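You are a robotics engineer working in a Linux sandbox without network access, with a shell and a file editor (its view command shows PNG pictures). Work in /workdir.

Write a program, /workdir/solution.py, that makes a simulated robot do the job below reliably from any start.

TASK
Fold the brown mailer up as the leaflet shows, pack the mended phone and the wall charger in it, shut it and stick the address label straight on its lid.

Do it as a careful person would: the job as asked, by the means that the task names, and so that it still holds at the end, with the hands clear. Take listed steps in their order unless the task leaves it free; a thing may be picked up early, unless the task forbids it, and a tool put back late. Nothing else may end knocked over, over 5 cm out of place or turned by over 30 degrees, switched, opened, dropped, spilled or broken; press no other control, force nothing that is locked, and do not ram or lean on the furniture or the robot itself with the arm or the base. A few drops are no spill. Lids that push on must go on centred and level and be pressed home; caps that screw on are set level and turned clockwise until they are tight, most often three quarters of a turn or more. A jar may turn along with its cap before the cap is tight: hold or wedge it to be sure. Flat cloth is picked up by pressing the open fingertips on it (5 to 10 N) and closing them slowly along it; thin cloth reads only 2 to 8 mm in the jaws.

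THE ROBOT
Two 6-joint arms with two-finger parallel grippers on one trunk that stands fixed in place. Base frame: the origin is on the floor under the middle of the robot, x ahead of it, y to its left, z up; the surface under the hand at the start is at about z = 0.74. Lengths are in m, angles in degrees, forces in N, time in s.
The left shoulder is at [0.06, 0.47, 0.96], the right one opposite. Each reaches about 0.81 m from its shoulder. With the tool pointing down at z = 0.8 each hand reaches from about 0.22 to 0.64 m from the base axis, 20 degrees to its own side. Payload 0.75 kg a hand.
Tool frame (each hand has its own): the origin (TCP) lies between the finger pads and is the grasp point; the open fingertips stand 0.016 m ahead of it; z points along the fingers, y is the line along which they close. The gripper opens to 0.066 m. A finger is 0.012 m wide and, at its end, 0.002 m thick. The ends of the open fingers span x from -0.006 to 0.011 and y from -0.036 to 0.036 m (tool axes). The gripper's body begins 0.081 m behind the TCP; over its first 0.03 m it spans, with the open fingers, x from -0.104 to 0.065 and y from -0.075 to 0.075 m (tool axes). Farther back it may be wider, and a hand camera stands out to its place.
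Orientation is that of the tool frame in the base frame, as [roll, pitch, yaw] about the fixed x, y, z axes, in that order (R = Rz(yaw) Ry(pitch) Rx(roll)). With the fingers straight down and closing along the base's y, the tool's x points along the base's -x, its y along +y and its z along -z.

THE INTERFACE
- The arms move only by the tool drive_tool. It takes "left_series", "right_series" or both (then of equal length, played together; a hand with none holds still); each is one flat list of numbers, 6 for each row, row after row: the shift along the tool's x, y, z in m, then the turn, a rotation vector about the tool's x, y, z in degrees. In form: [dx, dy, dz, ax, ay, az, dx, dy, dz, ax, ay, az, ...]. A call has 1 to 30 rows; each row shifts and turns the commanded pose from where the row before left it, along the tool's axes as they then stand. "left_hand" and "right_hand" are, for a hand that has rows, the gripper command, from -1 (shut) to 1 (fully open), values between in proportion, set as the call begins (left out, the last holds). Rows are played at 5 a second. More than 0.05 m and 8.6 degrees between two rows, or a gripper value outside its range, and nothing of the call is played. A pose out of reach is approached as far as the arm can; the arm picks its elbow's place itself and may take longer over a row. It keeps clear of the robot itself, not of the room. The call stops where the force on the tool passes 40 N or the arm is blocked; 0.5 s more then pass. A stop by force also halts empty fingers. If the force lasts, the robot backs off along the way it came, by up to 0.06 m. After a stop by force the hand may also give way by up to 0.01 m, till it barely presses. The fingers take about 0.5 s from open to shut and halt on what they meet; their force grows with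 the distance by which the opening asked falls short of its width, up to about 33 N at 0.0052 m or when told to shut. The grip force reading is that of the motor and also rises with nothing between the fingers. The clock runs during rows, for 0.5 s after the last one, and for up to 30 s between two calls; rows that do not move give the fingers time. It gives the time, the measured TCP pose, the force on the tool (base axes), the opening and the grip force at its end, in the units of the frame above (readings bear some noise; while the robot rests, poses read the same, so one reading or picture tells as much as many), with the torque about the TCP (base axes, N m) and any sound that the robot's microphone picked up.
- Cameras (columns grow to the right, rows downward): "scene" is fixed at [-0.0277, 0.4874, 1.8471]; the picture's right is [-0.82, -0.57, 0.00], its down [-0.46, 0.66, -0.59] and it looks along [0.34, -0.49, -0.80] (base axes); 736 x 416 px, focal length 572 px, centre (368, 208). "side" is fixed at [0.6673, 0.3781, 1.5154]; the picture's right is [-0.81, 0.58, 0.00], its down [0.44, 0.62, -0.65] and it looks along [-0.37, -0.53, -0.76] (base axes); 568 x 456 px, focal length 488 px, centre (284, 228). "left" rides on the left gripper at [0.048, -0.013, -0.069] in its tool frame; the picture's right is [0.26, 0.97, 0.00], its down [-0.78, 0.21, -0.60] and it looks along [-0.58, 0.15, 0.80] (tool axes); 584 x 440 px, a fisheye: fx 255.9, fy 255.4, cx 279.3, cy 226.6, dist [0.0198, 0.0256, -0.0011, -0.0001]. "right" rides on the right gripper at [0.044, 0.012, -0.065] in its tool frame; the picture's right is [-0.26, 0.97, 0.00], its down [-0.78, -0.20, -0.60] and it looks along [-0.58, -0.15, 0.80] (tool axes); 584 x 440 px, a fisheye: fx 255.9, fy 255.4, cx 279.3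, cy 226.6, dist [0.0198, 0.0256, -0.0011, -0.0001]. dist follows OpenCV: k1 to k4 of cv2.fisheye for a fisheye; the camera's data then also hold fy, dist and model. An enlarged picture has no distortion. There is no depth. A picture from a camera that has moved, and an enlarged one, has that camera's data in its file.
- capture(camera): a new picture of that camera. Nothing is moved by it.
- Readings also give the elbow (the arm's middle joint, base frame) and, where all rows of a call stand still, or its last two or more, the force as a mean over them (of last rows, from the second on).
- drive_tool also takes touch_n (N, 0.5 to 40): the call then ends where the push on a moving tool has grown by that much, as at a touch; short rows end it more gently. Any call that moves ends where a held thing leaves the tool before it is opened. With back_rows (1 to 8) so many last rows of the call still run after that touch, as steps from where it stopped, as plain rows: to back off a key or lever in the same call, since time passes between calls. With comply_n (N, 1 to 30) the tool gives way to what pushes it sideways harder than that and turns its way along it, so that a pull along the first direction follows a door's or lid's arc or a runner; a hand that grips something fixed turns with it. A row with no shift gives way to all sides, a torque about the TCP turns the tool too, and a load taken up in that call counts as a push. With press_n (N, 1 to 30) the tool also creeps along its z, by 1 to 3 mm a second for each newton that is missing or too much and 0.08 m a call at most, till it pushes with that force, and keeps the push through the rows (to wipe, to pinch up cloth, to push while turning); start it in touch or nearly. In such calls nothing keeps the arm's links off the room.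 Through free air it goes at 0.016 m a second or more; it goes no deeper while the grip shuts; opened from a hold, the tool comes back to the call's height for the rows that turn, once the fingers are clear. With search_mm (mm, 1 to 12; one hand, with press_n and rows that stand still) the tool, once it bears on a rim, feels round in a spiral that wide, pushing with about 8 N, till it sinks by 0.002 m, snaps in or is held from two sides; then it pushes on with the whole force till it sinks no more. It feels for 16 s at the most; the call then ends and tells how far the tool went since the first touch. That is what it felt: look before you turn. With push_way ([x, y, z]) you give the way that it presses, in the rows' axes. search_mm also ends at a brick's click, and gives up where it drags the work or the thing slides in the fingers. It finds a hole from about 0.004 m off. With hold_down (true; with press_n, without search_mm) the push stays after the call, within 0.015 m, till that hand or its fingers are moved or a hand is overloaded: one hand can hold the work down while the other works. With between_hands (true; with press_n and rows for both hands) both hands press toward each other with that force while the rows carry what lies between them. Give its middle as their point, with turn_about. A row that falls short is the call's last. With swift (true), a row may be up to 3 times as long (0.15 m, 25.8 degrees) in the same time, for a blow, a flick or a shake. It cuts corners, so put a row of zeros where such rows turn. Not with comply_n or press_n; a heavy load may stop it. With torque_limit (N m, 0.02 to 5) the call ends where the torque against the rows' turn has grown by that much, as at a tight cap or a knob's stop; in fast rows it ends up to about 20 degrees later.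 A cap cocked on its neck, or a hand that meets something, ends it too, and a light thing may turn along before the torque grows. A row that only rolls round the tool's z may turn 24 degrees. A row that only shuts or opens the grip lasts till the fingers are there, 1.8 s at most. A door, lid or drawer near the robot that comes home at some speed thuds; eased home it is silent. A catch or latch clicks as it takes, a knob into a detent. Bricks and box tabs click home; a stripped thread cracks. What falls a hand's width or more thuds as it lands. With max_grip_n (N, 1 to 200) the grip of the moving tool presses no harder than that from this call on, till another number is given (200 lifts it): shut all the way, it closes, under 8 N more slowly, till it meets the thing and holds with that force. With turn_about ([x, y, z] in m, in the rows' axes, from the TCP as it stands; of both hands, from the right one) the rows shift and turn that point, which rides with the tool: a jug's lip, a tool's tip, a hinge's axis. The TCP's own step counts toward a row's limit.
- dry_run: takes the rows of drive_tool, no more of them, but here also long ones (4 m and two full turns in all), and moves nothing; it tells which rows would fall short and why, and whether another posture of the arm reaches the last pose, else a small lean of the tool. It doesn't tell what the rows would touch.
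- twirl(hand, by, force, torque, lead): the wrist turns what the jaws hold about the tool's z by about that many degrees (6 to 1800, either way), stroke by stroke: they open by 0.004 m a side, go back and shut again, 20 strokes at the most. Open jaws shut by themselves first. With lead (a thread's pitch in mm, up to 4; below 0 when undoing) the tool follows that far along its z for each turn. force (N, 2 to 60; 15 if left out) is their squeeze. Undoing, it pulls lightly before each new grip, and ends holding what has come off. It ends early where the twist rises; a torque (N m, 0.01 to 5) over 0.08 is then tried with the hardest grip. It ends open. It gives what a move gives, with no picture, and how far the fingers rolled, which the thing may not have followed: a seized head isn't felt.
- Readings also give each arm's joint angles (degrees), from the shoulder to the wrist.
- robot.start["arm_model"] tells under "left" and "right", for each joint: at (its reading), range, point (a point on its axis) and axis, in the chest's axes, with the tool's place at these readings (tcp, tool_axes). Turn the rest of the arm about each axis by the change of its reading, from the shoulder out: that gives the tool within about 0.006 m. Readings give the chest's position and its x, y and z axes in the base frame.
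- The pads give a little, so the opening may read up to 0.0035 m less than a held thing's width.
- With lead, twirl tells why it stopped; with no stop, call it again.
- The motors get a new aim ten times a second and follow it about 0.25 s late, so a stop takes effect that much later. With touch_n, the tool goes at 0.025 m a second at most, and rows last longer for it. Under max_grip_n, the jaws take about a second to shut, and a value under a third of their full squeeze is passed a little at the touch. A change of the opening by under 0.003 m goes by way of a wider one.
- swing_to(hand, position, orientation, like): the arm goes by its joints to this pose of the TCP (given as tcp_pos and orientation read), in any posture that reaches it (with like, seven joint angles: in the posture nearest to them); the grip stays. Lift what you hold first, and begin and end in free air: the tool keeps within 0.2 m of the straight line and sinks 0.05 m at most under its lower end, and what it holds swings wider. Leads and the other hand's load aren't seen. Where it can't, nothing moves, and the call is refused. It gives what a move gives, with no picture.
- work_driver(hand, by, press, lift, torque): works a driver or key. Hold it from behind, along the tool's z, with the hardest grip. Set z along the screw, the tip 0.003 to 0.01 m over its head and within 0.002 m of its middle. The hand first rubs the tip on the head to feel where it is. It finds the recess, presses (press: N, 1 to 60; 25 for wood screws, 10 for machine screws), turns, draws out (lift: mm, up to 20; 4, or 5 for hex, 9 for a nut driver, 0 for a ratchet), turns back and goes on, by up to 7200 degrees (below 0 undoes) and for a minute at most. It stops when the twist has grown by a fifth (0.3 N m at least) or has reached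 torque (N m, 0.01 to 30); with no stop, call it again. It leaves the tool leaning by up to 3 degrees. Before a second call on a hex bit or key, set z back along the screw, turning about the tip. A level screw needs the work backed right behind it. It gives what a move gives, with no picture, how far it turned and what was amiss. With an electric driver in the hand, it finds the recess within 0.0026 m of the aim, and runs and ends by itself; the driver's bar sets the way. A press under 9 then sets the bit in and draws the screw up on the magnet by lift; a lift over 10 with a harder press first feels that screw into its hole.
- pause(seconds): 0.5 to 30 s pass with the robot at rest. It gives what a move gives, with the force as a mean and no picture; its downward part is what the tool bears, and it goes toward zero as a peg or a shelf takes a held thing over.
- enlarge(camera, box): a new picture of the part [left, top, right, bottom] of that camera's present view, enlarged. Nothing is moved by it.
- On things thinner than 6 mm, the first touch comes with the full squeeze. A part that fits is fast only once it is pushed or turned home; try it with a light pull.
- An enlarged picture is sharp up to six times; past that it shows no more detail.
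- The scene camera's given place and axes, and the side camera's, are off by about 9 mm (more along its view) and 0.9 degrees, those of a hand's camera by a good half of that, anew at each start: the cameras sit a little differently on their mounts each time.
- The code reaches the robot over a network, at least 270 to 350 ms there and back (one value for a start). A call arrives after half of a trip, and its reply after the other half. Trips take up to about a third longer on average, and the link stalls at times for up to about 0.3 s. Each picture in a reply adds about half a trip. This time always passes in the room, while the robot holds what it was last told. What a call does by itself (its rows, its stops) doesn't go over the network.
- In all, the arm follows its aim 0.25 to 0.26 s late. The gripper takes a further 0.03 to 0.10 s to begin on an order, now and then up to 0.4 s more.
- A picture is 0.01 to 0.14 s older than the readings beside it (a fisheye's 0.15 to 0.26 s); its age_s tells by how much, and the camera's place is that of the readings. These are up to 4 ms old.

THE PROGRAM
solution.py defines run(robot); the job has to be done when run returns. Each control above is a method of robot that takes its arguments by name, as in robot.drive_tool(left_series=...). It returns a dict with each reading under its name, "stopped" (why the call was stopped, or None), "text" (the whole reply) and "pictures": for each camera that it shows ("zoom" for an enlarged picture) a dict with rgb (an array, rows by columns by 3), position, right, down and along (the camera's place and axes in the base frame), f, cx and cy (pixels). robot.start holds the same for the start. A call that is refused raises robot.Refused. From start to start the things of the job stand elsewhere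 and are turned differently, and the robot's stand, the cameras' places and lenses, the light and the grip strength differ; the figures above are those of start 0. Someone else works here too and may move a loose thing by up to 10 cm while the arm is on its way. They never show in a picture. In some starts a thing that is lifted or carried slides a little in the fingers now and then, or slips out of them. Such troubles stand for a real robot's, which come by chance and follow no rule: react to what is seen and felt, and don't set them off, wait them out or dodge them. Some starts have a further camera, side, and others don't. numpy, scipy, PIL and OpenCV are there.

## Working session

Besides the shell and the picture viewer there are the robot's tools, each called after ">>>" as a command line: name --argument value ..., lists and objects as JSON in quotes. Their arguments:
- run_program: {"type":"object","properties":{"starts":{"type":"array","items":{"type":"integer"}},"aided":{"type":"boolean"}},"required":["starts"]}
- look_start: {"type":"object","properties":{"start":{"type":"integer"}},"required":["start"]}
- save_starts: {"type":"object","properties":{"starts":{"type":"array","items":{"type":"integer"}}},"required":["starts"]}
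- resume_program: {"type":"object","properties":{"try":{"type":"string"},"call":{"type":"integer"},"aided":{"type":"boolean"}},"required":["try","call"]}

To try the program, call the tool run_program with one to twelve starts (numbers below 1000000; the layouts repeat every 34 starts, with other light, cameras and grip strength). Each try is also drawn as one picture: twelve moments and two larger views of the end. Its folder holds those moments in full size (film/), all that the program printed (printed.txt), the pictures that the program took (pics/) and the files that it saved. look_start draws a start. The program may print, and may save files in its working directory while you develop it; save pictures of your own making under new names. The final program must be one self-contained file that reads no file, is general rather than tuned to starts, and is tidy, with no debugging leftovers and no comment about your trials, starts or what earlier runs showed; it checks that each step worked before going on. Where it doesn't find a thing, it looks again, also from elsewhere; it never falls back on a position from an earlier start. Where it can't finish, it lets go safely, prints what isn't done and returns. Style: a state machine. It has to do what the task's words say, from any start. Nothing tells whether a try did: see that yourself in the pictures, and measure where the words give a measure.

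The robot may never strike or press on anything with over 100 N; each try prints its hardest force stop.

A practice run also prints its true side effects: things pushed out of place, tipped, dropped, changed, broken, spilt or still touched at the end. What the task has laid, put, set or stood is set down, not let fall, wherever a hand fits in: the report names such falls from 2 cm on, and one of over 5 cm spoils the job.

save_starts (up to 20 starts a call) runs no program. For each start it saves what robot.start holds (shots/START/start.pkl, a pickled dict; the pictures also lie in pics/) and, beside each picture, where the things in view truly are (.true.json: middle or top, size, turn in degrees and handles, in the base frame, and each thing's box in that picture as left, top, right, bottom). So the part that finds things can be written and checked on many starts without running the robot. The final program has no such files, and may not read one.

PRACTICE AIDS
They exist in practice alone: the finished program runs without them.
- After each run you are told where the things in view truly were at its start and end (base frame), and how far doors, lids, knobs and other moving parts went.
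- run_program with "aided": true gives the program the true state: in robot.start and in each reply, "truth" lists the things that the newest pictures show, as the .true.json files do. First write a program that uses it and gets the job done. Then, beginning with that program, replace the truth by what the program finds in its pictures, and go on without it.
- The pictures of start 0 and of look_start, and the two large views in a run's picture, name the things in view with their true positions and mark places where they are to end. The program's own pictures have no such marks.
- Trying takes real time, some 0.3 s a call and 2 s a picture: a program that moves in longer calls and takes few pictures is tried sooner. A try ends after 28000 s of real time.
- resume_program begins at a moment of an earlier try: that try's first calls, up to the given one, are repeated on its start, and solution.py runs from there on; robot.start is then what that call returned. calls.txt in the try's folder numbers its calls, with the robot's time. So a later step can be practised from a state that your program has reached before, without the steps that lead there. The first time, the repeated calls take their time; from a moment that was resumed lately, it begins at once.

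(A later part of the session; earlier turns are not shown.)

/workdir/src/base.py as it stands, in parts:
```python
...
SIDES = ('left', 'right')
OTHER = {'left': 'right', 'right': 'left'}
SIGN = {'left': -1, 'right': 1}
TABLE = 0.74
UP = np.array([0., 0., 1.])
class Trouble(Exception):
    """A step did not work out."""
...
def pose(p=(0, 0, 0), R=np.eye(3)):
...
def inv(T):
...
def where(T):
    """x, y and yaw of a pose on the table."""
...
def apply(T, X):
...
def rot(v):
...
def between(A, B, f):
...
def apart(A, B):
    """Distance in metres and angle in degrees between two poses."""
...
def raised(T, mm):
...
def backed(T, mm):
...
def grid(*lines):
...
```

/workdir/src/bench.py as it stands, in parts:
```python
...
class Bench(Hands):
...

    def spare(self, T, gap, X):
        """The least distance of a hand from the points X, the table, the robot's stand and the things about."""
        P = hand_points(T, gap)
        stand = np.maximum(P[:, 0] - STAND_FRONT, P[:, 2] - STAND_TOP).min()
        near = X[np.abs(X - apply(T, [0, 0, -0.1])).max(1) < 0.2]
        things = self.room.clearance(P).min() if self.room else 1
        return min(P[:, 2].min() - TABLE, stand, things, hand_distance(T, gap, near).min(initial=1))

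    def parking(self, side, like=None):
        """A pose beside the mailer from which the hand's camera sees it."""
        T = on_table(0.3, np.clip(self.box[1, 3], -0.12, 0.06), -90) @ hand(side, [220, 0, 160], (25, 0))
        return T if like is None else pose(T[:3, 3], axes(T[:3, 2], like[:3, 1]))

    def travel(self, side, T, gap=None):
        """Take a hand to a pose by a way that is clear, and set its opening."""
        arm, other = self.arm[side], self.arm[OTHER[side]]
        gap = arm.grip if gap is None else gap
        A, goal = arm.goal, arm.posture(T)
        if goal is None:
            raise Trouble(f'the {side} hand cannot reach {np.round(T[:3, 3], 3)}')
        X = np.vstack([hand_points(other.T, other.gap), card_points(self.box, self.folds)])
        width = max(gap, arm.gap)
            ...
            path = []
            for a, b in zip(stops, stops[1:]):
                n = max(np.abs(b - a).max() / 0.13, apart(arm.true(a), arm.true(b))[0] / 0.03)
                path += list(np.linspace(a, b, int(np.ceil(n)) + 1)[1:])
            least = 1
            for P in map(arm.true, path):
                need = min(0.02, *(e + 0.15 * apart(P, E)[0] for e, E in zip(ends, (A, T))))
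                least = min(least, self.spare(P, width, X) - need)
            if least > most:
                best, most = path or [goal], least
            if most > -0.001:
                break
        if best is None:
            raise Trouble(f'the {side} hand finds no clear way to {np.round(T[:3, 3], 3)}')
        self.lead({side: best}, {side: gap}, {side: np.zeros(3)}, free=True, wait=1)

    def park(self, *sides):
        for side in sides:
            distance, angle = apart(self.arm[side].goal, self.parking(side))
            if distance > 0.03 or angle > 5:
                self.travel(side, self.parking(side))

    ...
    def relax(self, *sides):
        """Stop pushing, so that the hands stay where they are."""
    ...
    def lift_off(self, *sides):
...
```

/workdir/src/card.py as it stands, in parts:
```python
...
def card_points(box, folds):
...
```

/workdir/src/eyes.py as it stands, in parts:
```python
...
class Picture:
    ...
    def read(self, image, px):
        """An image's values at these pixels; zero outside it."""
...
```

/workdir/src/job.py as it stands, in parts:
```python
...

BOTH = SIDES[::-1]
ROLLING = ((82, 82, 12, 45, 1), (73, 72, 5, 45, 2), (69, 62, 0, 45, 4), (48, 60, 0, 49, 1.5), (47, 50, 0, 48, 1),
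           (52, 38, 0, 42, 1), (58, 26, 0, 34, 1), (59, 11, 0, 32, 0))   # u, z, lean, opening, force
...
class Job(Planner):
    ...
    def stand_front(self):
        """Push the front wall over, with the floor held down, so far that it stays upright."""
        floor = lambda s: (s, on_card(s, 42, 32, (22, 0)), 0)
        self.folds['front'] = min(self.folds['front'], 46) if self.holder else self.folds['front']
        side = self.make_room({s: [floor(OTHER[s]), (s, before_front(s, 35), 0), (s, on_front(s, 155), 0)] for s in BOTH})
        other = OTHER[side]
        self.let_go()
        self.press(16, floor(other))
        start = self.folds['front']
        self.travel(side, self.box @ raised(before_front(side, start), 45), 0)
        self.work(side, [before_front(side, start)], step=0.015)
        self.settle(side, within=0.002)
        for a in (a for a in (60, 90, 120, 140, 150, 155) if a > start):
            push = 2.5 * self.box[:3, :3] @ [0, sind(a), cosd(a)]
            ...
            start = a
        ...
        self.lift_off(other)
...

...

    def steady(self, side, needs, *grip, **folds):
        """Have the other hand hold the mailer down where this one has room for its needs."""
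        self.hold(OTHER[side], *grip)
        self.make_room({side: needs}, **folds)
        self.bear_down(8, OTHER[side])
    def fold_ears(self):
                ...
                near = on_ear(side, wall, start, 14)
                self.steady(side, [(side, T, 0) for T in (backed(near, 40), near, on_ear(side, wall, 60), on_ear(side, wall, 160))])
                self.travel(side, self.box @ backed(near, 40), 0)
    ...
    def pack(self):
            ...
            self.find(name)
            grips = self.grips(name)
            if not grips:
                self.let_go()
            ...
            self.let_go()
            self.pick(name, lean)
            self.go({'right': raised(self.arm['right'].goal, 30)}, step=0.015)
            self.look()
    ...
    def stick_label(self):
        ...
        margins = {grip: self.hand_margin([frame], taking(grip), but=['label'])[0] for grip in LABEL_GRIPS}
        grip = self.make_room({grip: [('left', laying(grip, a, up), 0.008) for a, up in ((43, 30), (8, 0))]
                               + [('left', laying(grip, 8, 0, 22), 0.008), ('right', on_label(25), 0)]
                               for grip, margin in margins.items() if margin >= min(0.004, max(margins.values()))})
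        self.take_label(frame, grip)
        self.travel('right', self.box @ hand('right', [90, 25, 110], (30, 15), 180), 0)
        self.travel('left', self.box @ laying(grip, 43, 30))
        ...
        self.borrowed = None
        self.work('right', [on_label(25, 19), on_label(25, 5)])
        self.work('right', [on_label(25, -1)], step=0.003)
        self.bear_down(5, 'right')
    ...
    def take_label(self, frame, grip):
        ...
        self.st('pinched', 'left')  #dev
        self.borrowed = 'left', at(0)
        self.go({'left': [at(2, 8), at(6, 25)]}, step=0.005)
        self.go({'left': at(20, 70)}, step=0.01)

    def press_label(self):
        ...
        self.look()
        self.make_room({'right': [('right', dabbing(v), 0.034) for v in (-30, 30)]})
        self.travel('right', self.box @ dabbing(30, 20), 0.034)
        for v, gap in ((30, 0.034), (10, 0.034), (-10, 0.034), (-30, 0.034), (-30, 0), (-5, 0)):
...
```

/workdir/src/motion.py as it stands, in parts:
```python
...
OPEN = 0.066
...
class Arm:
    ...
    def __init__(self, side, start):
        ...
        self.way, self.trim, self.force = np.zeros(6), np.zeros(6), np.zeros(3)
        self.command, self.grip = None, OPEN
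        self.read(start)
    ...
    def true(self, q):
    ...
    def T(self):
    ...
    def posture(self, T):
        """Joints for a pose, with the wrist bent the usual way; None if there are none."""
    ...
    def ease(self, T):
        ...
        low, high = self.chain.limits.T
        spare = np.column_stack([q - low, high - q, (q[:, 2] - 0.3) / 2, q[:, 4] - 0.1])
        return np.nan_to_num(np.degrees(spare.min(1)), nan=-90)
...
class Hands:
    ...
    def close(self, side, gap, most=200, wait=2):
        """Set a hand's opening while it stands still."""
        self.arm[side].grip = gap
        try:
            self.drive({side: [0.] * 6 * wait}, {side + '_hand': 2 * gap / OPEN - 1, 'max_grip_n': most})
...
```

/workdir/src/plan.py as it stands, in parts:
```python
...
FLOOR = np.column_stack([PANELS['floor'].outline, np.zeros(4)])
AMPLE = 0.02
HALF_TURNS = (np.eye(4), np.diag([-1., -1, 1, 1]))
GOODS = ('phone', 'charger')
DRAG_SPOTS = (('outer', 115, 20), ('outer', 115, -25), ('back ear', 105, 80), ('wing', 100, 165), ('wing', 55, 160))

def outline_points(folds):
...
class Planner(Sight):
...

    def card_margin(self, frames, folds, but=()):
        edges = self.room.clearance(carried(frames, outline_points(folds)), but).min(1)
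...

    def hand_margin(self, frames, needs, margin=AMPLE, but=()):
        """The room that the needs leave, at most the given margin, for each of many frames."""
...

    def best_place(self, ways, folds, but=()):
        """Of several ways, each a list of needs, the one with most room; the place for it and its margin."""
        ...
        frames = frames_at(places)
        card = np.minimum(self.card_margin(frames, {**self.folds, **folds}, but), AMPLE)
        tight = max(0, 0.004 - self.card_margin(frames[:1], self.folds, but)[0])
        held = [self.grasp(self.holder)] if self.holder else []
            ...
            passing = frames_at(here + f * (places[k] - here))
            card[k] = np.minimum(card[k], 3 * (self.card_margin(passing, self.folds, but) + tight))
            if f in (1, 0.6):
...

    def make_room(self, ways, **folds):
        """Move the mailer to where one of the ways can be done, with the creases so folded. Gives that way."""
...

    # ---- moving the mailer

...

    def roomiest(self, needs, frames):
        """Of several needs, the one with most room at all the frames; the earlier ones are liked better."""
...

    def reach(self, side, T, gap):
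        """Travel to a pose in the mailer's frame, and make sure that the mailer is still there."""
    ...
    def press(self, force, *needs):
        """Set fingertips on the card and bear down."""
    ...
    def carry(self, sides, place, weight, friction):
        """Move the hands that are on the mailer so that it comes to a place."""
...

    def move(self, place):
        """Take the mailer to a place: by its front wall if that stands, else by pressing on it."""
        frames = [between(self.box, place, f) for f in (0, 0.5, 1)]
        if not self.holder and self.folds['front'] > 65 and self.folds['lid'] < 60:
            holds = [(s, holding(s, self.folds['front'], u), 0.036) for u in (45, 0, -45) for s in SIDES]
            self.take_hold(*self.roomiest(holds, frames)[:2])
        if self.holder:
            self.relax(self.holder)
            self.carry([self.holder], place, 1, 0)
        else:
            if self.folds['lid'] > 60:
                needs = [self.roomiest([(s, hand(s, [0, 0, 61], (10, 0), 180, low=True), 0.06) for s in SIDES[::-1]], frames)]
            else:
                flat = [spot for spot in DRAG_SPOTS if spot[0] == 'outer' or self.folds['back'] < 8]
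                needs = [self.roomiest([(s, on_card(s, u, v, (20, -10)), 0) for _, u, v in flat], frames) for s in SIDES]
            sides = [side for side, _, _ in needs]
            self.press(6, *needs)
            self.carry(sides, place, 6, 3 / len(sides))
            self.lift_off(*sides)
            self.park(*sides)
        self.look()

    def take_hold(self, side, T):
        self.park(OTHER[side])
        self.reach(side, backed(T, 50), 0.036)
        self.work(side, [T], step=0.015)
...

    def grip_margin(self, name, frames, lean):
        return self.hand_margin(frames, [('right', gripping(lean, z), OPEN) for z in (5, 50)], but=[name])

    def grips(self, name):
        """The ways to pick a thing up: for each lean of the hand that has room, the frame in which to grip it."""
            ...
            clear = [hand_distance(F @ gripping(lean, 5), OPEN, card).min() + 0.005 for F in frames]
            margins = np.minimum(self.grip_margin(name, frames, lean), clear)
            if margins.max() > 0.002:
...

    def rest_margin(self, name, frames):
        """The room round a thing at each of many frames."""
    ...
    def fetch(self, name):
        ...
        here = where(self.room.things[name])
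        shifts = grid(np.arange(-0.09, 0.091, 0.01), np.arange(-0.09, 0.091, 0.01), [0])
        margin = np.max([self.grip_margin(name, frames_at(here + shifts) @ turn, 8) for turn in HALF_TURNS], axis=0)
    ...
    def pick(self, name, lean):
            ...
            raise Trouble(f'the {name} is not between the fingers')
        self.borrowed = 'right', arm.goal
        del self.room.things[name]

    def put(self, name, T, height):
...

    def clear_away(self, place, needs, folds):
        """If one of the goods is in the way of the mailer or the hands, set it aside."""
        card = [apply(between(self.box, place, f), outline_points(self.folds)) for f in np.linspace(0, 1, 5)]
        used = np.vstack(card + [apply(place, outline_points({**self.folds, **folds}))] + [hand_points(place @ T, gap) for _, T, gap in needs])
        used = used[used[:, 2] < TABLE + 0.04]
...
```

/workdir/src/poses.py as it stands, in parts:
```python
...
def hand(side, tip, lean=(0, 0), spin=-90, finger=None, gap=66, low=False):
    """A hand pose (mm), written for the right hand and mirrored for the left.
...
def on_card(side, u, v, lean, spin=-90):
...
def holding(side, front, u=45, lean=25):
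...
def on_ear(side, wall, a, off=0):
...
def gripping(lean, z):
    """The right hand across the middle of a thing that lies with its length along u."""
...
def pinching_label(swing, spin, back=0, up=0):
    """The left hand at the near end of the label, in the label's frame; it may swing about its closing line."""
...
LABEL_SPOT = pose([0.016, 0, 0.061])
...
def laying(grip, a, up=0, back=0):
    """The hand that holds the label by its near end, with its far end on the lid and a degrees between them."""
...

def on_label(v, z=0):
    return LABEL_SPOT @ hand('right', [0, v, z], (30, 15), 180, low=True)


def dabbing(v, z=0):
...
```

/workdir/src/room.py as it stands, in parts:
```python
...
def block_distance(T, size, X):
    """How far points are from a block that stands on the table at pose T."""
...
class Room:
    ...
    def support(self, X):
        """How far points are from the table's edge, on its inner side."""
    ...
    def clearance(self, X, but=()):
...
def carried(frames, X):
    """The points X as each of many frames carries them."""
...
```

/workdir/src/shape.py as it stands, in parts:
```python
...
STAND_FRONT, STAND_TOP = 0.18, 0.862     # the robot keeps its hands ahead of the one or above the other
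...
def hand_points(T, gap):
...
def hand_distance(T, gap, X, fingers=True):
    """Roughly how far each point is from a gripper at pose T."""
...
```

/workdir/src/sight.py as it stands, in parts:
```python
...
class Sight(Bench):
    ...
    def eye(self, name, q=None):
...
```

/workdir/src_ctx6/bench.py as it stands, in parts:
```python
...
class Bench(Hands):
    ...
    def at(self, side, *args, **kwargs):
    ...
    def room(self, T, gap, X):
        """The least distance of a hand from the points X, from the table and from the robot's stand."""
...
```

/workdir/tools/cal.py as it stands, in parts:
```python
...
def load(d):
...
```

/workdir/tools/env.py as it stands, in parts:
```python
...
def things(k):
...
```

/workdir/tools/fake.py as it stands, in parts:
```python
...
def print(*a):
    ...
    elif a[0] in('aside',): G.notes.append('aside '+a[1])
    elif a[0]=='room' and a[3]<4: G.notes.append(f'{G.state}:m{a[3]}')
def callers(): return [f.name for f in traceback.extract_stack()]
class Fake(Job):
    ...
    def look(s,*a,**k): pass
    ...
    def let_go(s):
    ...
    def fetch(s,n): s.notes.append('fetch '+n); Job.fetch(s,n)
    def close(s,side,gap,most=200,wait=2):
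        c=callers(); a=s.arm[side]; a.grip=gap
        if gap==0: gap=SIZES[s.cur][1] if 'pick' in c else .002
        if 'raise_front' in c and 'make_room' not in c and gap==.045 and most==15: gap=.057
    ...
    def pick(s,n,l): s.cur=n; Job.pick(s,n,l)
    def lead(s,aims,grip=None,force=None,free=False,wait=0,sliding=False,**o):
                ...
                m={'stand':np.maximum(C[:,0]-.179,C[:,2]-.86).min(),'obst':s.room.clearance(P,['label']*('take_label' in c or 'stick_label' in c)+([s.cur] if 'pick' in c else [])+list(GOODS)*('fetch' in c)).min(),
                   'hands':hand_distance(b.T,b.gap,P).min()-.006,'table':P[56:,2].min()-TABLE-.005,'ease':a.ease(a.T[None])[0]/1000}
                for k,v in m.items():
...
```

```bash
cd /workdir; sed -i 's/^AMPLE = 0.02/AMPLE = 0.016/' src/plan.py; sed -i 's/on_card(s, 42, 32, (22, 0))/on_card(s, 50, 32, (22, 0))/' src/job.py
export OMP_NUM_THREADS=1 OPENBLAS_NUM_THREADS=1; (timeout 570 python3 tools/fake.py $(seq 0 10) > /tmp/o1 & timeout 570 python3 tools/fake.py $(seq 21 31) > /tmp/o2; wait); cat /tmp/o1 /tmp/o2 | cut -c1-420
```

```text
0 684s cpu61 [] {'stand_front/stand_front:l:hands': -1, 'fold_ears/fold_ears:l:stand': -4}
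1 667s cpu45 [] {'raise_front/press:l:obst': -4, 'raise_front/bear_down:l:obst': -4, 'raise_front/carry:l:obst': -7, 'stand_front/stand_front:l:hands': -1, 'stand_back/carry:l:stand': -3, 'stand_back/relax:l:stand': -3, 'fold_ears/take_hold:l:stand': -1, 'fold_ears/relax:l:stand': -1, 'fold_ears/carry:l:stand': -2}
2 675s cpu49 [] {'stand_front/stand_front:l:hands': -1, 'stand_back/carry:l:stand': -20, 'stand_back/relax:l:stand': -19, 'stand_back/back_off:l:stand': -8, 'fold_ears/travel:l:stand': -5, 'fold_ears/take_hold:l:stand': -19, 'fold_ears/relax:l:stand': -19, 'fold_ears/carry:l:stand': -20}
3 722s cpu54 ['aside phone', 'fetch charger'] {'raise_front/travel:r:stand': -16, 'raise_front/press:r:stand': -16, 'raise_front/bear_down:r:stand': -18, 'raise_front/carry:r:stand': -14, 'stand_front/stand_front:l:hands': -1}
4 677s cpu43 ['fetch charger'] {'stand_front/stand_front:r:hands': -1, 'stand_back/carry:l:stand': -16, 'stand_back/relax:l:stand': -15, 'fold_ears/take_hold:l:stand': -14, 'fold_ears/relax:l:stand': -14, 'fold_ears/carry:l:stand': -14}
5 681s cpu31 [] {'stand_front/stand_front:l:hands': -1}
6 643s cpu48 [] {'stand_front/stand_front:l:hands': -1}
7 656s cpu48 [] {'stand_front/stand_front:l:hands': -1}
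8 692s cpu55 ['aside phone', 'fold_sides:m0'] {'raise_front/carry:l:stand': -1, 'stand_front/stand_front:l:hands': -1}
9 703s cpu57 [] {'stand_front/stand_front:l:hands': -1, 'stand_back/carry:l:stand': -20, 'stand_back/relax:l:stand': -19, 'stand_back/back_off:l:stand': -8, 'fold_ears/travel:l:stand': -5, 'fold_ears/take_hold:l:stand': -19, 'fold_ears/relax:l:stand': -19, 'fold_ears/carry:l:stand': -20}
21 745s cpu42 [] {'stand_front/stand_front:l:hands': -1, 'stick_label/travel:l:hands': -6, 'stick_label/stick_label:l:hands': -7, 'stick_label/stick_label:r:hands': -11, 'stick_label/bear_down:r:hands': -7, 'press_label/travel:l:hands': -18, 'press_label/press:l:hands': -16, 'press_label/bear_down:l:hands': -13, 'press_label/carry:l:hands': -19, 'press_label/relax:l:hands': -18, 'press_label/lift_off:l:hands': -18}
22 754s cpu54 ['aside charger'] {'stand_front/stand_front:r:hands': -1, 'stand_back/carry:l:stand': -20, 'stand_back/relax:l:stand': -19, 'stand_back/back_off:l:stand': -8, 'fold_ears/travel:l:stand': -5, 'fold_ears/take_hold:l:stand': -19, 'fold_ears/relax:l:stand': -19, 'fold_ears/carry:l:stand': -20}
23 675s cpu47 [] {'stand_front/stand_front:l:hands': -1, 'stand_back/carry:l:stand': -20, 'stand_back/relax:l:stand': -19, 'fold_ears/take_hold:l:stand': -19, 'fold_ears/relax:l:stand': -19, 'fold_ears/carry:l:stand': -20}
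24 637s cpu35 ['fetch charger'] {'stand_front/stand_front:l:hands': -1}
25 566s cpu38 ['fetch phone', 'fetch charger', 'fetch charger', 'fetch charger', 'fetch charger', 'fetch charger', 'fetch charger', 'LOOP'] {'stand_front/stand_front:l:hands': -1}
26 672s cpu45 [] {'stand_front/stand_front:l:hands': -1, 'press_label/travel:l:hands': -17, 'press_label/press:l:hands': -16, 'press_label/bear_down:l:hands': -13, 'press_label/carry:l:hands': -19, 'press_label/relax:l:hands': -18, 'press_label/lift_off:l:hands': -17}
27 698s cpu46 [] {'stand_front/stand_front:r:hands': -1, 'stand_back/carry:l:stand': -7, 'stand_back/relax:l:stand': -7, 'fold_ears/take_hold:l:stand': -6, 'fold_ears/relax:l:stand': -6, 'fold_ears/carry:l:stand': -6}
28 672s cpu44 [] {'stand_front/stand_front:l:hands': -1}
29 692s cpu59 [] {'stand_front/stand_front:l:hands': -1, 'fold_ears/fold_ears:l:stand': -4}
30 659s cpu66 ['fetch phone'] {'stand_front/stand_front:l:hands': -1}
31 627s cpu43 [] {'stand_front/stand_front:l:hands': -1}
```

```bash
cd /workdir; cat > /tmp/a.py <<'E'
exec(open('/workdir/tools/env.py').read())
def d(A,B): return min(hand_distance(A,.008,hand_points(B,0)).min(),hand_distance(B,0,hand_points(A,.008)).min())*1000
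for lean,spin in (((30,15),180),((30,30),180),((20,30),180),((40,25),-90),((20,25),90),((20,30),0),((10,25),180)):
    print(lean,spin,[round(min(d(laying(g,a,up),LABEL_SPOT@hand('right',[0,25,z],lean,spin,low=True)) for a,up,z in((8,0,0),(8,0,19)))) for g in LABEL_GRIPS],
      [round(min(d(laying(g,a,up),hand('right',[110,60,120],lean,spin)) for a,up in((43,30),(8,0)))) for g in LABEL_GRIPS])
E
python3 /tmp/a.py
```

```text
(30, 15) 180 [11, 11, 6, 5, -4, -5, 36, 36] [60, 48, 33, 39, 21, 25, 87, 87]
(30, 30) 180 [30, 30, 20, 20, 12, 10, 38, 38] [76, 65, 55, 57, 35, 32, 94, 94]
(20, 30) 180 [33, 33, 25, 25, 18, 18, 37, 37] [76, 66, 51, 45, 32, 28, 91, 91]
(40, 25) -90 [38, 38, 26, 23, 13, 9, 35, 35] [75, 67, 44, 58, 28, 37, 87, 87]
(20, 25) 90 [18, 18, 10, 12, 10, 11, 36, 33] [65, 62, 39, 37, 27, 27, 89, 89]
(20, 30) 0 [33, 33, 24, 24, 16, 14, 37, 37] [79, 68, 54, 51, 32, 28, 85, 85]
(10, 25) 180 [27, 27, 21, 19, 19, 20, 29, 29] [60, 54, 41, 37, 22, 19, 73, 73]
```

```bash
cd /workdir; python3 - <<'E'
s=open('/workdir/src/poses.py').read()
s=s.replace('''def on_label(v, z=0):
    return LABEL_SPOT @ hand('right', [0, v, z], (30, 15), 180, low=True)
''','''def on_label(u=0, v=25, z=0):
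    return LABEL_SPOT @ hand('right', [u, v, z], (25, 28), 180, low=True)
''')
open('/workdir/src/poses.py','w').write(s)
s=open('/workdir/src/job.py').read()
s=s.replace('''        grip = self.make_room({grip: [('left', laying(grip, a, up), 0.008) for a, up in ((43, 30), (8, 0))]
                               + [('left', laying(grip, 8, 0, 22), 0.008), ('right', on_label(25), 0)]
''','''        watching = on_label(85, 40, 55)
        pressing = [('right', T, 0.034) for T in (watching, on_label(), dabbing(-30), dabbing(30))]
        grip = self.make_room({grip: pressing + [('left', laying(grip, *p), 0.008) for p in ((43, 30), (8, 0, 22))]
''')
s=s.replace("self.travel('right', self.box @ hand('right', [90, 25, 110], (30, 15), 180), 0)","self.travel('right', self.box @ watching, 0)")
s=s.replace("[on_label(25, 19), on_label(25, 5)]","[on_label(z=19), on_label(z=5)]").replace("[on_label(25, -1)]","[on_label(z=-1)]")
s=s.replace("        self.make_room({'right': [('right', dabbing(v), 0.034) for v in (-30, 30)]})\n","")
old=s[s.index("            grips = self.grips(name)\n            if not grips"):s.index("            self.pick(name, lean)\n")]
new='''            if not self.grips(name, False):
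                self.let_go()
                self.fetch(name)
            spot = pose([0, 0.003, floor])
            lean, turn = self.make_room({(lean, k): [('right', spot @ turn @ gripping(lean, z), 0.056) for z in (6, 90)]
                                         for lean in self.grips(name, False) for k, turn in enumerate(HALF_TURNS)}, berth=True)
            self.let_go()
            if lean not in self.grips(name):
                self.fetch(name)
'''
s=s.replace(old,new)
s=s.replace('''    def steady(self, side, needs, *grip, **folds):''','''    def steady(self, side, needs, *grip):''').replace("self.make_room({side: needs}, **folds)","self.make_room({side: needs})")
open('/workdir/src/job.py','w').write(s)

s=open('/workdir/src/plan.py').read()
old=s[s.index("    def card_margin("):s.index("    def hand_margin(")]
new='''    def card_margin(self, frames, but=(), berth=False):
        """The room round the mailer at each of many frames; with berth, more of it is wanted round the goods."""
        X = carried(frames, outline_points(self.folds))
        margin = np.minimum(self.room.clearance(X, but).min(1), self.room.support(carried(frames, FLOOR)).min(1))
        for name in set(GOODS * berth) & set(self.room.things):
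            away = block_distance(self.room.things[name], SIZES[name] + UP, X).min(1)
            margin = np.minimum(margin, 0.005 + 0.11 * away.clip(0) ** 2 / 0.1)
        return margin

'''
s=s.replace(old,new)
s=s.replace("def best_place(self, ways, folds, but=()):","def best_place(self, ways, but=(), berth=False):")
s=s.replace("self.card_margin(frames, {**self.folds, **folds}, but), AMPLE)","self.card_margin(frames, but, berth), AMPLE)").replace("self.card_margin(frames[:1], self.folds, but)","self.card_margin(frames[:1], but)").replace("self.card_margin(passing, self.folds, but)","self.card_margin(passing, but)")
old=s[s.index("    def make_room("):s.index("    # ---- moving the mailer")]
new='''    def make_room(self, ways, berth=False):
        """Move the mailer to where one of the ways can be done. Gives that way."""
        for _ in range(6):
            way, place, margin = self.best_place(ways, (), berth)
            if margin < 0.0049 and set(GOODS) & set(self.room.things):
                other_way, other_place, wider = self.best_place(ways, GOODS)
                if wider > margin + 0.005:
                    self.clear_away(self.box if other_place is None else other_place, ways[other_way])
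            print('room',way,None if place is None else where(place)*[1e3,1e3,1],round(margin*1000))  #dev
            if margin < -0.004:
                raise Trouble('there is no room to work')
            if place is None:
                return way
            if not self.holder and self.folds['front'] > 65 and self.folds['lid'] < 60:
                holds = [(s, holding(s, self.folds['front'], u), 0.036) for u in (45, 0, -45) for s in SIDES]
                self.take_hold(*self.roomiest(holds, [self.box] * 2 + [place], [1, 1, 0.1])[0][:2])
                continue
            self.move(place)
            if self.hand_margin([self.box], ways[way], self.card_margin(self.box[None], (), berth))[0] > min(0.005, margin - 0.003):
                return way
        raise Trouble('the mailer does not go where it is put')

'''
s=s.replace(old,new)
old=s[s.index("    def roomiest("):s.index("    def reach(")]
new='''    def roomiest(self, needs, frames, weights=1):
        """Of several needs, the one with most room at all the frames, and its margin; earlier ones are liked better."""
        margins = np.array([(AMPLE + (self.hand_margin(frames, [need]) - AMPLE) * weights).min() for need in needs])
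        k = np.argmax(np.minimum(margins, 10 * margins) - 0.001 * np.arange(len(needs)))
        return needs[k], margins[k]

'''
s=s.replace(old,new)
old=s[s.index("    def move(self"):s.index("    def take_hold(")]
new='''    def move(self, place):
        """Take the mailer to a place, or as far toward it as there is room: by its front wall, or by pressing on it."""
        if self.holder:
            self.relax(self.holder)
            self.carry([self.holder], place, 1, 0)
            return self.look()
        if self.folds['lid'] > 60:
            choices = [[(s, hand(s, [0, 0, 61], (10, 0), 180, low=True), 0.06) for s in BOTH]]
        else:
            spots = DRAG_SPOTS[:None if self.folds['back'] < 8 else 2]
            choices = [[(s, on_card(s, u, v, (20, lean)), 0) for u, v in spots for lean in (-10, 15)] for s in SIDES]
        for part in (1, 0.6, 0.3):
            frames = [between(self.box, place, part * f) for f in (0, 0.5, 1)]
            needs, margins = zip(*(self.roomiest(choice, frames) for choice in choices))
            if min(margins) > 0:
                break
        sides = [side for side, _, _ in needs]
        self.park(*SIDES)
        self.press(6, *needs)
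        self.carry(sides, frames[-1], 6, 3 / len(sides))
        self.lift_off(*sides)
        self.park(*sides)
        self.look()

'''
s=s.replace(old,new).replace("[self.box] * 2 + [place], [1, 1, 0.1]","[self.box, place], [1, 0.2]")
s=s.replace("DRAG_SPOTS = (('outer', 115, 20), ('outer', 115, -25), ('back ear', 105, 80), ('wing', 100, 165), ('wing', 55, 160))","DRAG_SPOTS = ((115, 20), (115, -25), (105, 80), (100, 165), (58, 85), (58, 160), (58, 20))")
s=s.replace("def grips(self, name):","def grips(self, name, beside_mailer=True):").replace("margins = np.minimum(self.grip_margin(name, frames, lean), clear)","margins = np.minimum(self.grip_margin(name, frames, lean), clear if beside_mailer else 1)")
s=s.replace("def clear_away(self, place, needs, folds):","def clear_away(self, place, needs):").replace("card + [apply(place, outline_points({**self.folds, **folds}))] + [","card + [")
open('/workdir/src/plan.py','w').write(s)
s=open('/workdir/src/job.py').read().replace("BOTH = SIDES[::-1]\n","");open('/workdir/src/job.py','w').write(s)
s=open('/workdir/src/base.py').read().replace("OTHER = {","BOTH = SIDES[::-1]\nOTHER = {");open('/workdir/src/base.py','w').write(s)
s=open('/workdir/tools/fake.py').read().replace("b.gap,P).min()-.006","b.gap,P).min()-.004").replace("if v<0:","if v<-.0015:");open('/workdir/tools/fake.py','w').write(s)
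E
export OMP_NUM_THREADS=1 OPENBLAS_NUM_THREADS=1; (python3 tools/fake.py 1 2 3 4 9 10 11 13 14 15 16 17 > /tmp/o1 & python3 tools/fake.py 18 19 20 21 22 25 26 27 29 32 33 0 > /tmp/o2; wait) & sleep 575; cat /tmp/o1 /tmp/o2 | cut -c1-380
```

```text
1 648s cpu32 [] {}
2 667s cpu36 [] {}
3 753s cpu40 ['aside phone'] {}
4 680s cpu41 ['fetch charger'] {}
9 678s cpu34 [] {}
10 686s cpu41 [] {}
11 666s cpu29 [] {}
13 688s cpu38 ['aside charger'] {}
14 662s cpu42 [] {}
15 676s cpu43 ['aside phone'] {}
16 718s cpu51 ['aside phone'] {}
17 680s cpu31 [] {}
18 665s cpu35 [] {}
19 169s cpu13 ['aside phone', "FAIL fold_ears [('fold_ears', 169), ('travel', 57)] Trouble('the left hand finds no clear way to [0.456 0.033 0.787]')"] {}
20 658s cpu23 [] {}
21 662s cpu23 ['stick_label:m1', "FAIL stick_label [('stick_label', 374), ('work', 69), ('go', 190), ('along', 142)] Trouble('the left hand cannot reach [0.37  0.012 0.817]')"] {}
22 750s cpu40 ['aside charger'] {}
25 636s cpu63 ['fetch phone', 'fetch charger', 'fetch charger', 'fetch charger', 'fetch charger', 'fetch charger', 'fetch charger', 'LOOP'] {}
26 654s cpu32 [] {}
27 680s cpu36 [] {}
29 669s cpu39 [] {'fold_ears/fold_ears:l:stand': -4}
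32 577s cpu48 ['aside phone', 'fetch charger', "FAIL pack [('pack', 313), ('put', 250), ('travel', 57)] Trouble('the right hand finds no clear way to [ 0.341 -0.02   0.831]')"] {}
33 678s cpu36 [] {'fold_ears/fold_ears:l:stand': -2}
0 682s cpu42 [] {'fold_ears/fold_ears:l:stand': -4}
```

```bash
cd /workdir; export OMP_NUM_THREADS=1 OPENBLAS_NUM_THREADS=1; sed -i "s/            if least > most:/            if least < -0.006: print('way',len(way),round(least*1000),[round(e*1000) for e in ends])  #dev\n            if least > most:/" src/bench.py
(python3 tools/fake.py 19 21 -v > /tmp/o1 & python3 tools/fake.py 25 32 -v > /tmp/o2; wait); awk '/^19/{print;exit}{print}' /tmp/o1 | tail -14; tail -4 /tmp/o1 | cut -c1-150; grep -v way /tmp/o2 | grep -A8 -m1 "^    pack"; tail -18 /tmp/o2 | cut -c1-100; python3 - <<'E'
exec(open('/workdir/tools/env.py').read())
for k in (19,21,25,32): print(k,{n:(t['centre'],t['yaw']) for n,t in things(k).items() if n in('mended phone','wall charger','address label')})
E
```

```text
    fold_ears
    room right None 16
    room left [ 375. -120.  -90.] 16
    way 0 -7 [90, 19]
    way 2 -10 [90, 19]
    way 2 -14 [90, 19]
    way 2 -15 [90, 19]
    way 4 -9 [90, 19]
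    way 4 -19 [90, 19]
    way 4 -14 [90, 19]
    way 4 -11 [90, 19]
    way 4 -15 [90, 19]
    way 4 -7 [90, 19]
19 169s cpu14 ["FAIL fold_ears [('fold_ears', 169), ('travel', 58)] Trouble('the left hand finds no clear way to [0.456 0.033 0.787]')"] {}
    way 2 -23 [55, 27]
    way 2 -23 [55, 27]
    way 2 -21 [55, 27]
21 662s cpu26 ["FAIL stick_label [('stick_label', 374), ('work', 70), ('go', 190), ('along', 142)] Trouble('the left hand cannot reach [0.37  0.012 0.
    pack
    pack
    room (8, 0) None 5
    room (8, 0) None 5
    pack
    room (8, 0) [ 275. -100.  -90.] 16
    room (8, 0) None 6
    pack
    room (8, 0) [ 275. -100.  -90.] 16
    way 2 -23 [44, 32]
    way 2 -22 [44, 32]
    pack
    room (8, 0) None 5
    way 0 -31 [47, 35]
    way 2 -31 [47, 35]
    way 2 -28 [47, 35]
    way 2 -20 [47, 35]
    room (8, 0) None 5
    way 0 -11 [37, -26]
    pack
    room (8, 0) [ 275. -120.  -90.] 16
    room (8, 0) [337.5 -20.  -90. ] 16
    way 0 -32 [39, 41]
    way 2 -32 [39, 41]
    way 2 -27 [39, 41]
    way 2 -10 [39, 41]
32 577s cpu40 ['fetch charger', "FAIL pack [('pack', 313), ('put', 250), ('travel', 58)] Trouble('th
19 {'mended phone': ([0.404, -0.241, 0.748], -69.0), 'wall charger': ([0.524, -0.295, 0.749], -96.0), 'address label': ([0.448, 0.251, 0.815], -98.0)}
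21 {'mended phone': ([0.364, -0.207, 0.748], 154.0), 'wall charger': ([0.577, -0.181, 0.749], 173.0), 'address label': ([0.553, 0.33, 0.815], -118.0)}
25 {'mended phone': ([0.239, -0.21, 0.748], -55.0), 'wall charger': ([0.514, -0.084, 0.749], -16.0), 'address label': ([0.391, 0.346, 0.815], -95.0)}
32 {'mended phone': ([0.328, -0.198, 0.748], 121.0), 'wall charger': ([0.526, -0.126, 0.749], 10.0), 'address label': ([0.471, 0.284, 0.815], -55.0)}
```

```bash
cd /workdir; python3 - <<'E'
s=open('/workdir/src/bench.py').read()
old=s[s.index("    def spare("):s.index("    def parking(")]
new='''    def spare(self, T, gap, X, load):
        """The least distance of a hand and its load from the points X, the table, the robot's stand and the things about."""
        P = hand_points(T, gap)
        near = X[np.abs(X - apply(T, [0, 0, -0.08])).max(1) < 0.2]
        distances = [P[:, 2] - TABLE, np.maximum(P[:, 0] - STAND_FRONT, P[:, 2] - STAND_TOP), hand_distance(T, gap, near)]
        if self.room:
            distances.append(self.room.clearance(P))
        if load:
            distances.append(block_distance(T @ load[0], load[1], near))
        return np.concatenate(distances).min()

'''
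s=s.replace(old,new)
old=s[s.index("    def travel("):s.index("    def park(")]
new='''    def routes(self, side, A, B):
        """Poses to go by from A to B: first plain ones, then ever more roundabout ones."""
        over = lambda T, h: raised(T, max(0, h - (T[2, 3] - TABLE) * 1000))
        yield []
        for h in (60, 110, 160):
            yield [over(A, h), over(B, h)]
        for h, back in grid([0, 110, 160], [0, 50]):
            yield [over(backed(A, back), h), self.parking(side, A), self.parking(side, B), over(backed(B, back), h)]
        chance = np.random.default_rng(0)
        for k in range(150):
            out, into = (raised(backed(T, chance.uniform(0, 90)), chance.uniform(0, 30 + k)) for T in (A, B))
            middle = between(out, into, chance.uniform())
            middle[:3, 3] += chance.uniform([-0.12, -0.12, 0], [0.08, 0.12, 0.14])
            yield [out, middle, into]

    def travel(self, side, T, gap=None):
        """Take a hand to a pose by a way that is clear, and set its opening."""
        arm, other = self.arm[side], self.arm[OTHER[side]]
        gap = arm.grip if gap is None else gap
        A, goal = arm.goal, arm.posture(T)
        if goal is None:
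            raise Trouble(f'the {side} hand cannot reach {np.round(T[:3, 3], 3)}')
        X = np.vstack([hand_points(other.T, other.gap), card_points(self.box, self.folds)])
        spare = lambda P: self.spare(P, max(gap, arm.gap), X, arm.load)
        ends = [(spare(E), E) for E in (A, T)]
        best, most = None, -0.012
        for k, route in enumerate(self.routes(side, A, T)):
            stops = [arm.aim] + [arm.posture(P) for P in route] + [goal]
            if any(q is None for q in stops):
                continue
            path, least = [], 1
            for a, b in zip(stops, stops[1:]):
                n = max(np.abs(b - a).max() / 0.13, apart(arm.true(a), arm.true(b))[0] / 0.03)
                path += list(np.linspace(a, b, int(np.ceil(n)) + 1)[1:])
            for P in map(arm.true, path):
                least = min(least, spare(P) - min(0.02, *(e + 0.15 * apart(P, E)[0] for e, E in ends)))
                if least < most:
                    break
            else:
                best, most = path or [goal], least
            if most > -0.001 - 1e-4 * k:
                break
        if k > 9: print('route',k,round(most*1000))  #dev
        if best is None:
            raise Trouble(f'the {side} hand finds no clear way to {np.round(T[:3, 3], 3)}')
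        self.lead({side: best}, {side: gap}, {side: np.zeros(3)}, free=True, wait=1)

'''
s=s.replace(old,new); open('/workdir/src/bench.py','w').write(s)
s=open('/workdir/src/motion.py').read()
s=s.replace("self.command, self.grip = None, OPEN","self.command, self.grip, self.load = None, OPEN, None").replace("(q[:, 2] - 0.3) / 2, q[:, 4] - 0.1])","(q[:, 2] - 0.3) / 2, q[:, 4] - 0.1, (high[5] - np.abs(q[:, 5])) / 2.5])")
s=s.replace('''        """Set a hand's opening while it stands still."""
        self.arm[side].grip = gap
''','''        """Set a hand's opening while it stands still."""
        self.arm[side].grip, self.arm[side].load = gap, None
''')
open('/workdir/src/motion.py','w').write(s)
s=open('/workdir/src/plan.py').read()
old=s[s.index("    def grip_margin("):s.index("    def rest_margin(")]
new='''    def grip_margin(self, name, frames, lean, mailer=True):
        """The room for the hand to grip a thing at each of many frames; the mailer may be left out."""
        margin = self.hand_margin(frames, [('right', gripping(lean, z), OPEN) for z in (5, 50)], but=[name])
        card, k = card_points(self.box, self.folds), np.flatnonzero(margin > -0.01)
        if mailer and len(k):
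            X = carried(np.array(frames)[k], np.vstack([hand_points(gripping(lean, z), OPEN)[::2] for z in (5, 50)]))
            near = cKDTree(card[card[:, 2] > TABLE + 0.006]).query(X, distance_upper_bound=0.04)[0]
            margin[k] = np.minimum(margin[k], near.min(1) - 0.014)
        return margin

    def grips(self, name, mailer=True):
        """The ways to pick a thing up: for each lean of the hand that has room, the frame in which to grip it."""
        frames = [self.room.things[name] @ turn for turn in HALF_TURNS]
        margins = {lean: self.grip_margin(name, frames, lean, mailer) for lean in (8, -8, 20, -20)}
        return {lean: frames[margin.argmax()] for lean, margin in margins.items() if margin.max() > 0.002}

'''
s=s.replace(old,new).replace("grid(np.arange(-0.09, 0.091, 0.01), np.arange(-0.09, 0.091, 0.01), [0])","grid(np.arange(-0.12, 0.121, 0.012), np.arange(-0.12, 0.121, 0.012), [0])")
s=s.replace("""        self.borrowed = 'right', arm.goal
        del self.room.things[name]
""","""        self.borrowed, arm.load = ('right', arm.goal), (inv(arm.goal) @ self.room.things.pop(name), SIZES[name])
""")
open('/workdir/src/plan.py','w').write(s)
s=open('/workdir/src/job.py').read()
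s=s.replace("(backed(near, 40), near, on_ear(side, wall, 60), on_ear(side, wall, 160))])","(backed(near, 40), near)]\n                            + [(side, on_ear(side, wall, a), 0) for a in (30, 60, 90, 160)])")
s=s.replace("for p in ((43, 30), (8, 0, 22))]","for p in ((43, 30), (25,), (8,), (8, 0, 22))]")
s=s.replace("""        self.borrowed = 'left', at(0)
""","""        self.borrowed = 'left', at(0)
        self.arm['left'].load = label_in_fingers(grip), np.array([0.052, 0.074, 0.002])
""")
open('/workdir/src/job.py','w').write(s)
s=open('/workdir/src/poses.py').read()
s=s.replace('''def on_label(''','''def label_in_fingers(grip):
    """The label's frame in that of the hand, once it stands straight out from the fingers."""
    return inv(pinching_label(*grip)) @ pose([0, -0.028, 0], rot([np.radians(-40), 0, 0])) @ pose([0, 0.028, 0])


def on_label(''')
open('/workdir/src/poses.py','w').write(s)
s=open('/workdir/tools/fake.py').read().replace("a.grip=gap\n        if gap==0","a.grip=gap; a.load=None\n        if gap==0").replace("    elif a[0]=='room'","    elif a[0]=='route': G.notes.append(f'r{a[1]}/{a[2]}')\n    elif a[0]=='room'");open('/workdir/tools/fake.py','w').write(s)
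E
export OMP_NUM_THREADS=1 OPENBLAS_NUM_THREADS=1; (python3 tools/fake.py 19 21 4 0 3 24 > /tmp/o1 & python3 tools/fake.py 25 32 30 29 8 31 > /tmp/o2; wait); cat /tmp/o1 /tmp/o2 | cut -c1-380
```

```text
19 642s cpu48 ['aside phone', 'r36/-5'] {}
21 725s cpu28 ['stick_label:m0', 'r11/6'] {}
4 668s cpu75 ['fetch phone', 'fetch charger'] {}
0 682s cpu51 [] {'fold_ears/fold_ears:l:stand': -4}
3 770s cpu52 ['aside phone'] {}
24 636s cpu27 ['fetch charger'] {}
25 564s cpu68 ['r19/-3', 'fetch phone', 'fetch charger', 'fetch charger', 'fetch charger', 'fetch charger', 'fetch charger', 'fetch charger', 'LOOP'] {}
32 719s cpu78 ['aside phone', 'fetch charger'] {}
30 698s cpu67 ['fetch phone'] {}
29 677s cpu42 [] {'fold_ears/fold_ears:l:stand': -4}
8 700s cpu45 ['aside phone', 'fold_sides:m0'] {}
31 644s cpu44 ['fetch charger'] {}
```

```bash
cd /workdir; python3 - <<'E'
s=open('/workdir/src/plan.py').read()
old=s[s.index("    def card_margin("):s.index("    def hand_margin(")]
new='''    def card_margin(self, frames, but=(), off=()):
        """The room round the mailer at each of many frames; it is also to keep off open hands at the poses off."""
        edges = self.room.clearance(carried(frames, outline_points(self.folds)), but).min(1)
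        margin = np.minimum(edges, self.room.support(carried(frames, FLOOR)).min(1))
        for T in off:
            k = np.flatnonzero(margin > -0.01)
            X = carried(frames[k], card_points(np.eye(4), self.folds)[::5])
            margin[k] = np.minimum(margin[k], hand_distance(T, OPEN, X.reshape(-1, 3)).reshape(X.shape[:2]).min(1).clip(0.018) - 0.013)
        return margin

'''
s=s.replace(old,new).replace("berth=False","off=()").replace(", berth)",", off)")
open('/workdir/src/plan.py','w').write(s)
s=open('/workdir/src/job.py').read()
old=s[s.index("            if not self.grips(name, False):"):s.index("            self.pick(name, lean)\n")]
new='''            grips = self.grips(name) or self.grips(name, mailer=False)
            if not grips:
                self.let_go()
                self.fetch(name)
            (lean, frame), spot = next(iter(grips.items())), pose([0, 0.003, floor])
            ways = {k: [('right', spot @ turn @ gripping(lean, z), 0.056) for z in (6, 90)] for k, turn in enumerate(HALF_TURNS)}
            turn = self.make_room(ways, off=[frame @ gripping(lean, z) for z in (5, 50)])
            self.let_go()
            if lean not in self.grips(name):
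                self.fetch(name)
'''
s=s.replace(old,new).replace("(backed(near, 40), near)]\n                            + [(side, on_ear(side, wall, a), 0) for a in (30, 60, 90, 160)])","(backed(near, 40), near)]\n                            + [(side, on_ear(side, wall, a), 0) for a in (0, 30, 60, 90, 160)])")
open('/workdir/src/job.py','w').write(s)
E
export OMP_NUM_THREADS=1 OPENBLAS_NUM_THREADS=1; (python3 tools/fake.py 4 31 0 22 13 > /tmp/o1 & python3 tools/fake.py 25 32 16 15 2 > /tmp/o2; wait); cat /tmp/o1 /tmp/o2 | cut -c1-380
```

```text
Still running in the background as job /tmp/bash_jobs.1000/81399bd8f925 (pid 8709).
```

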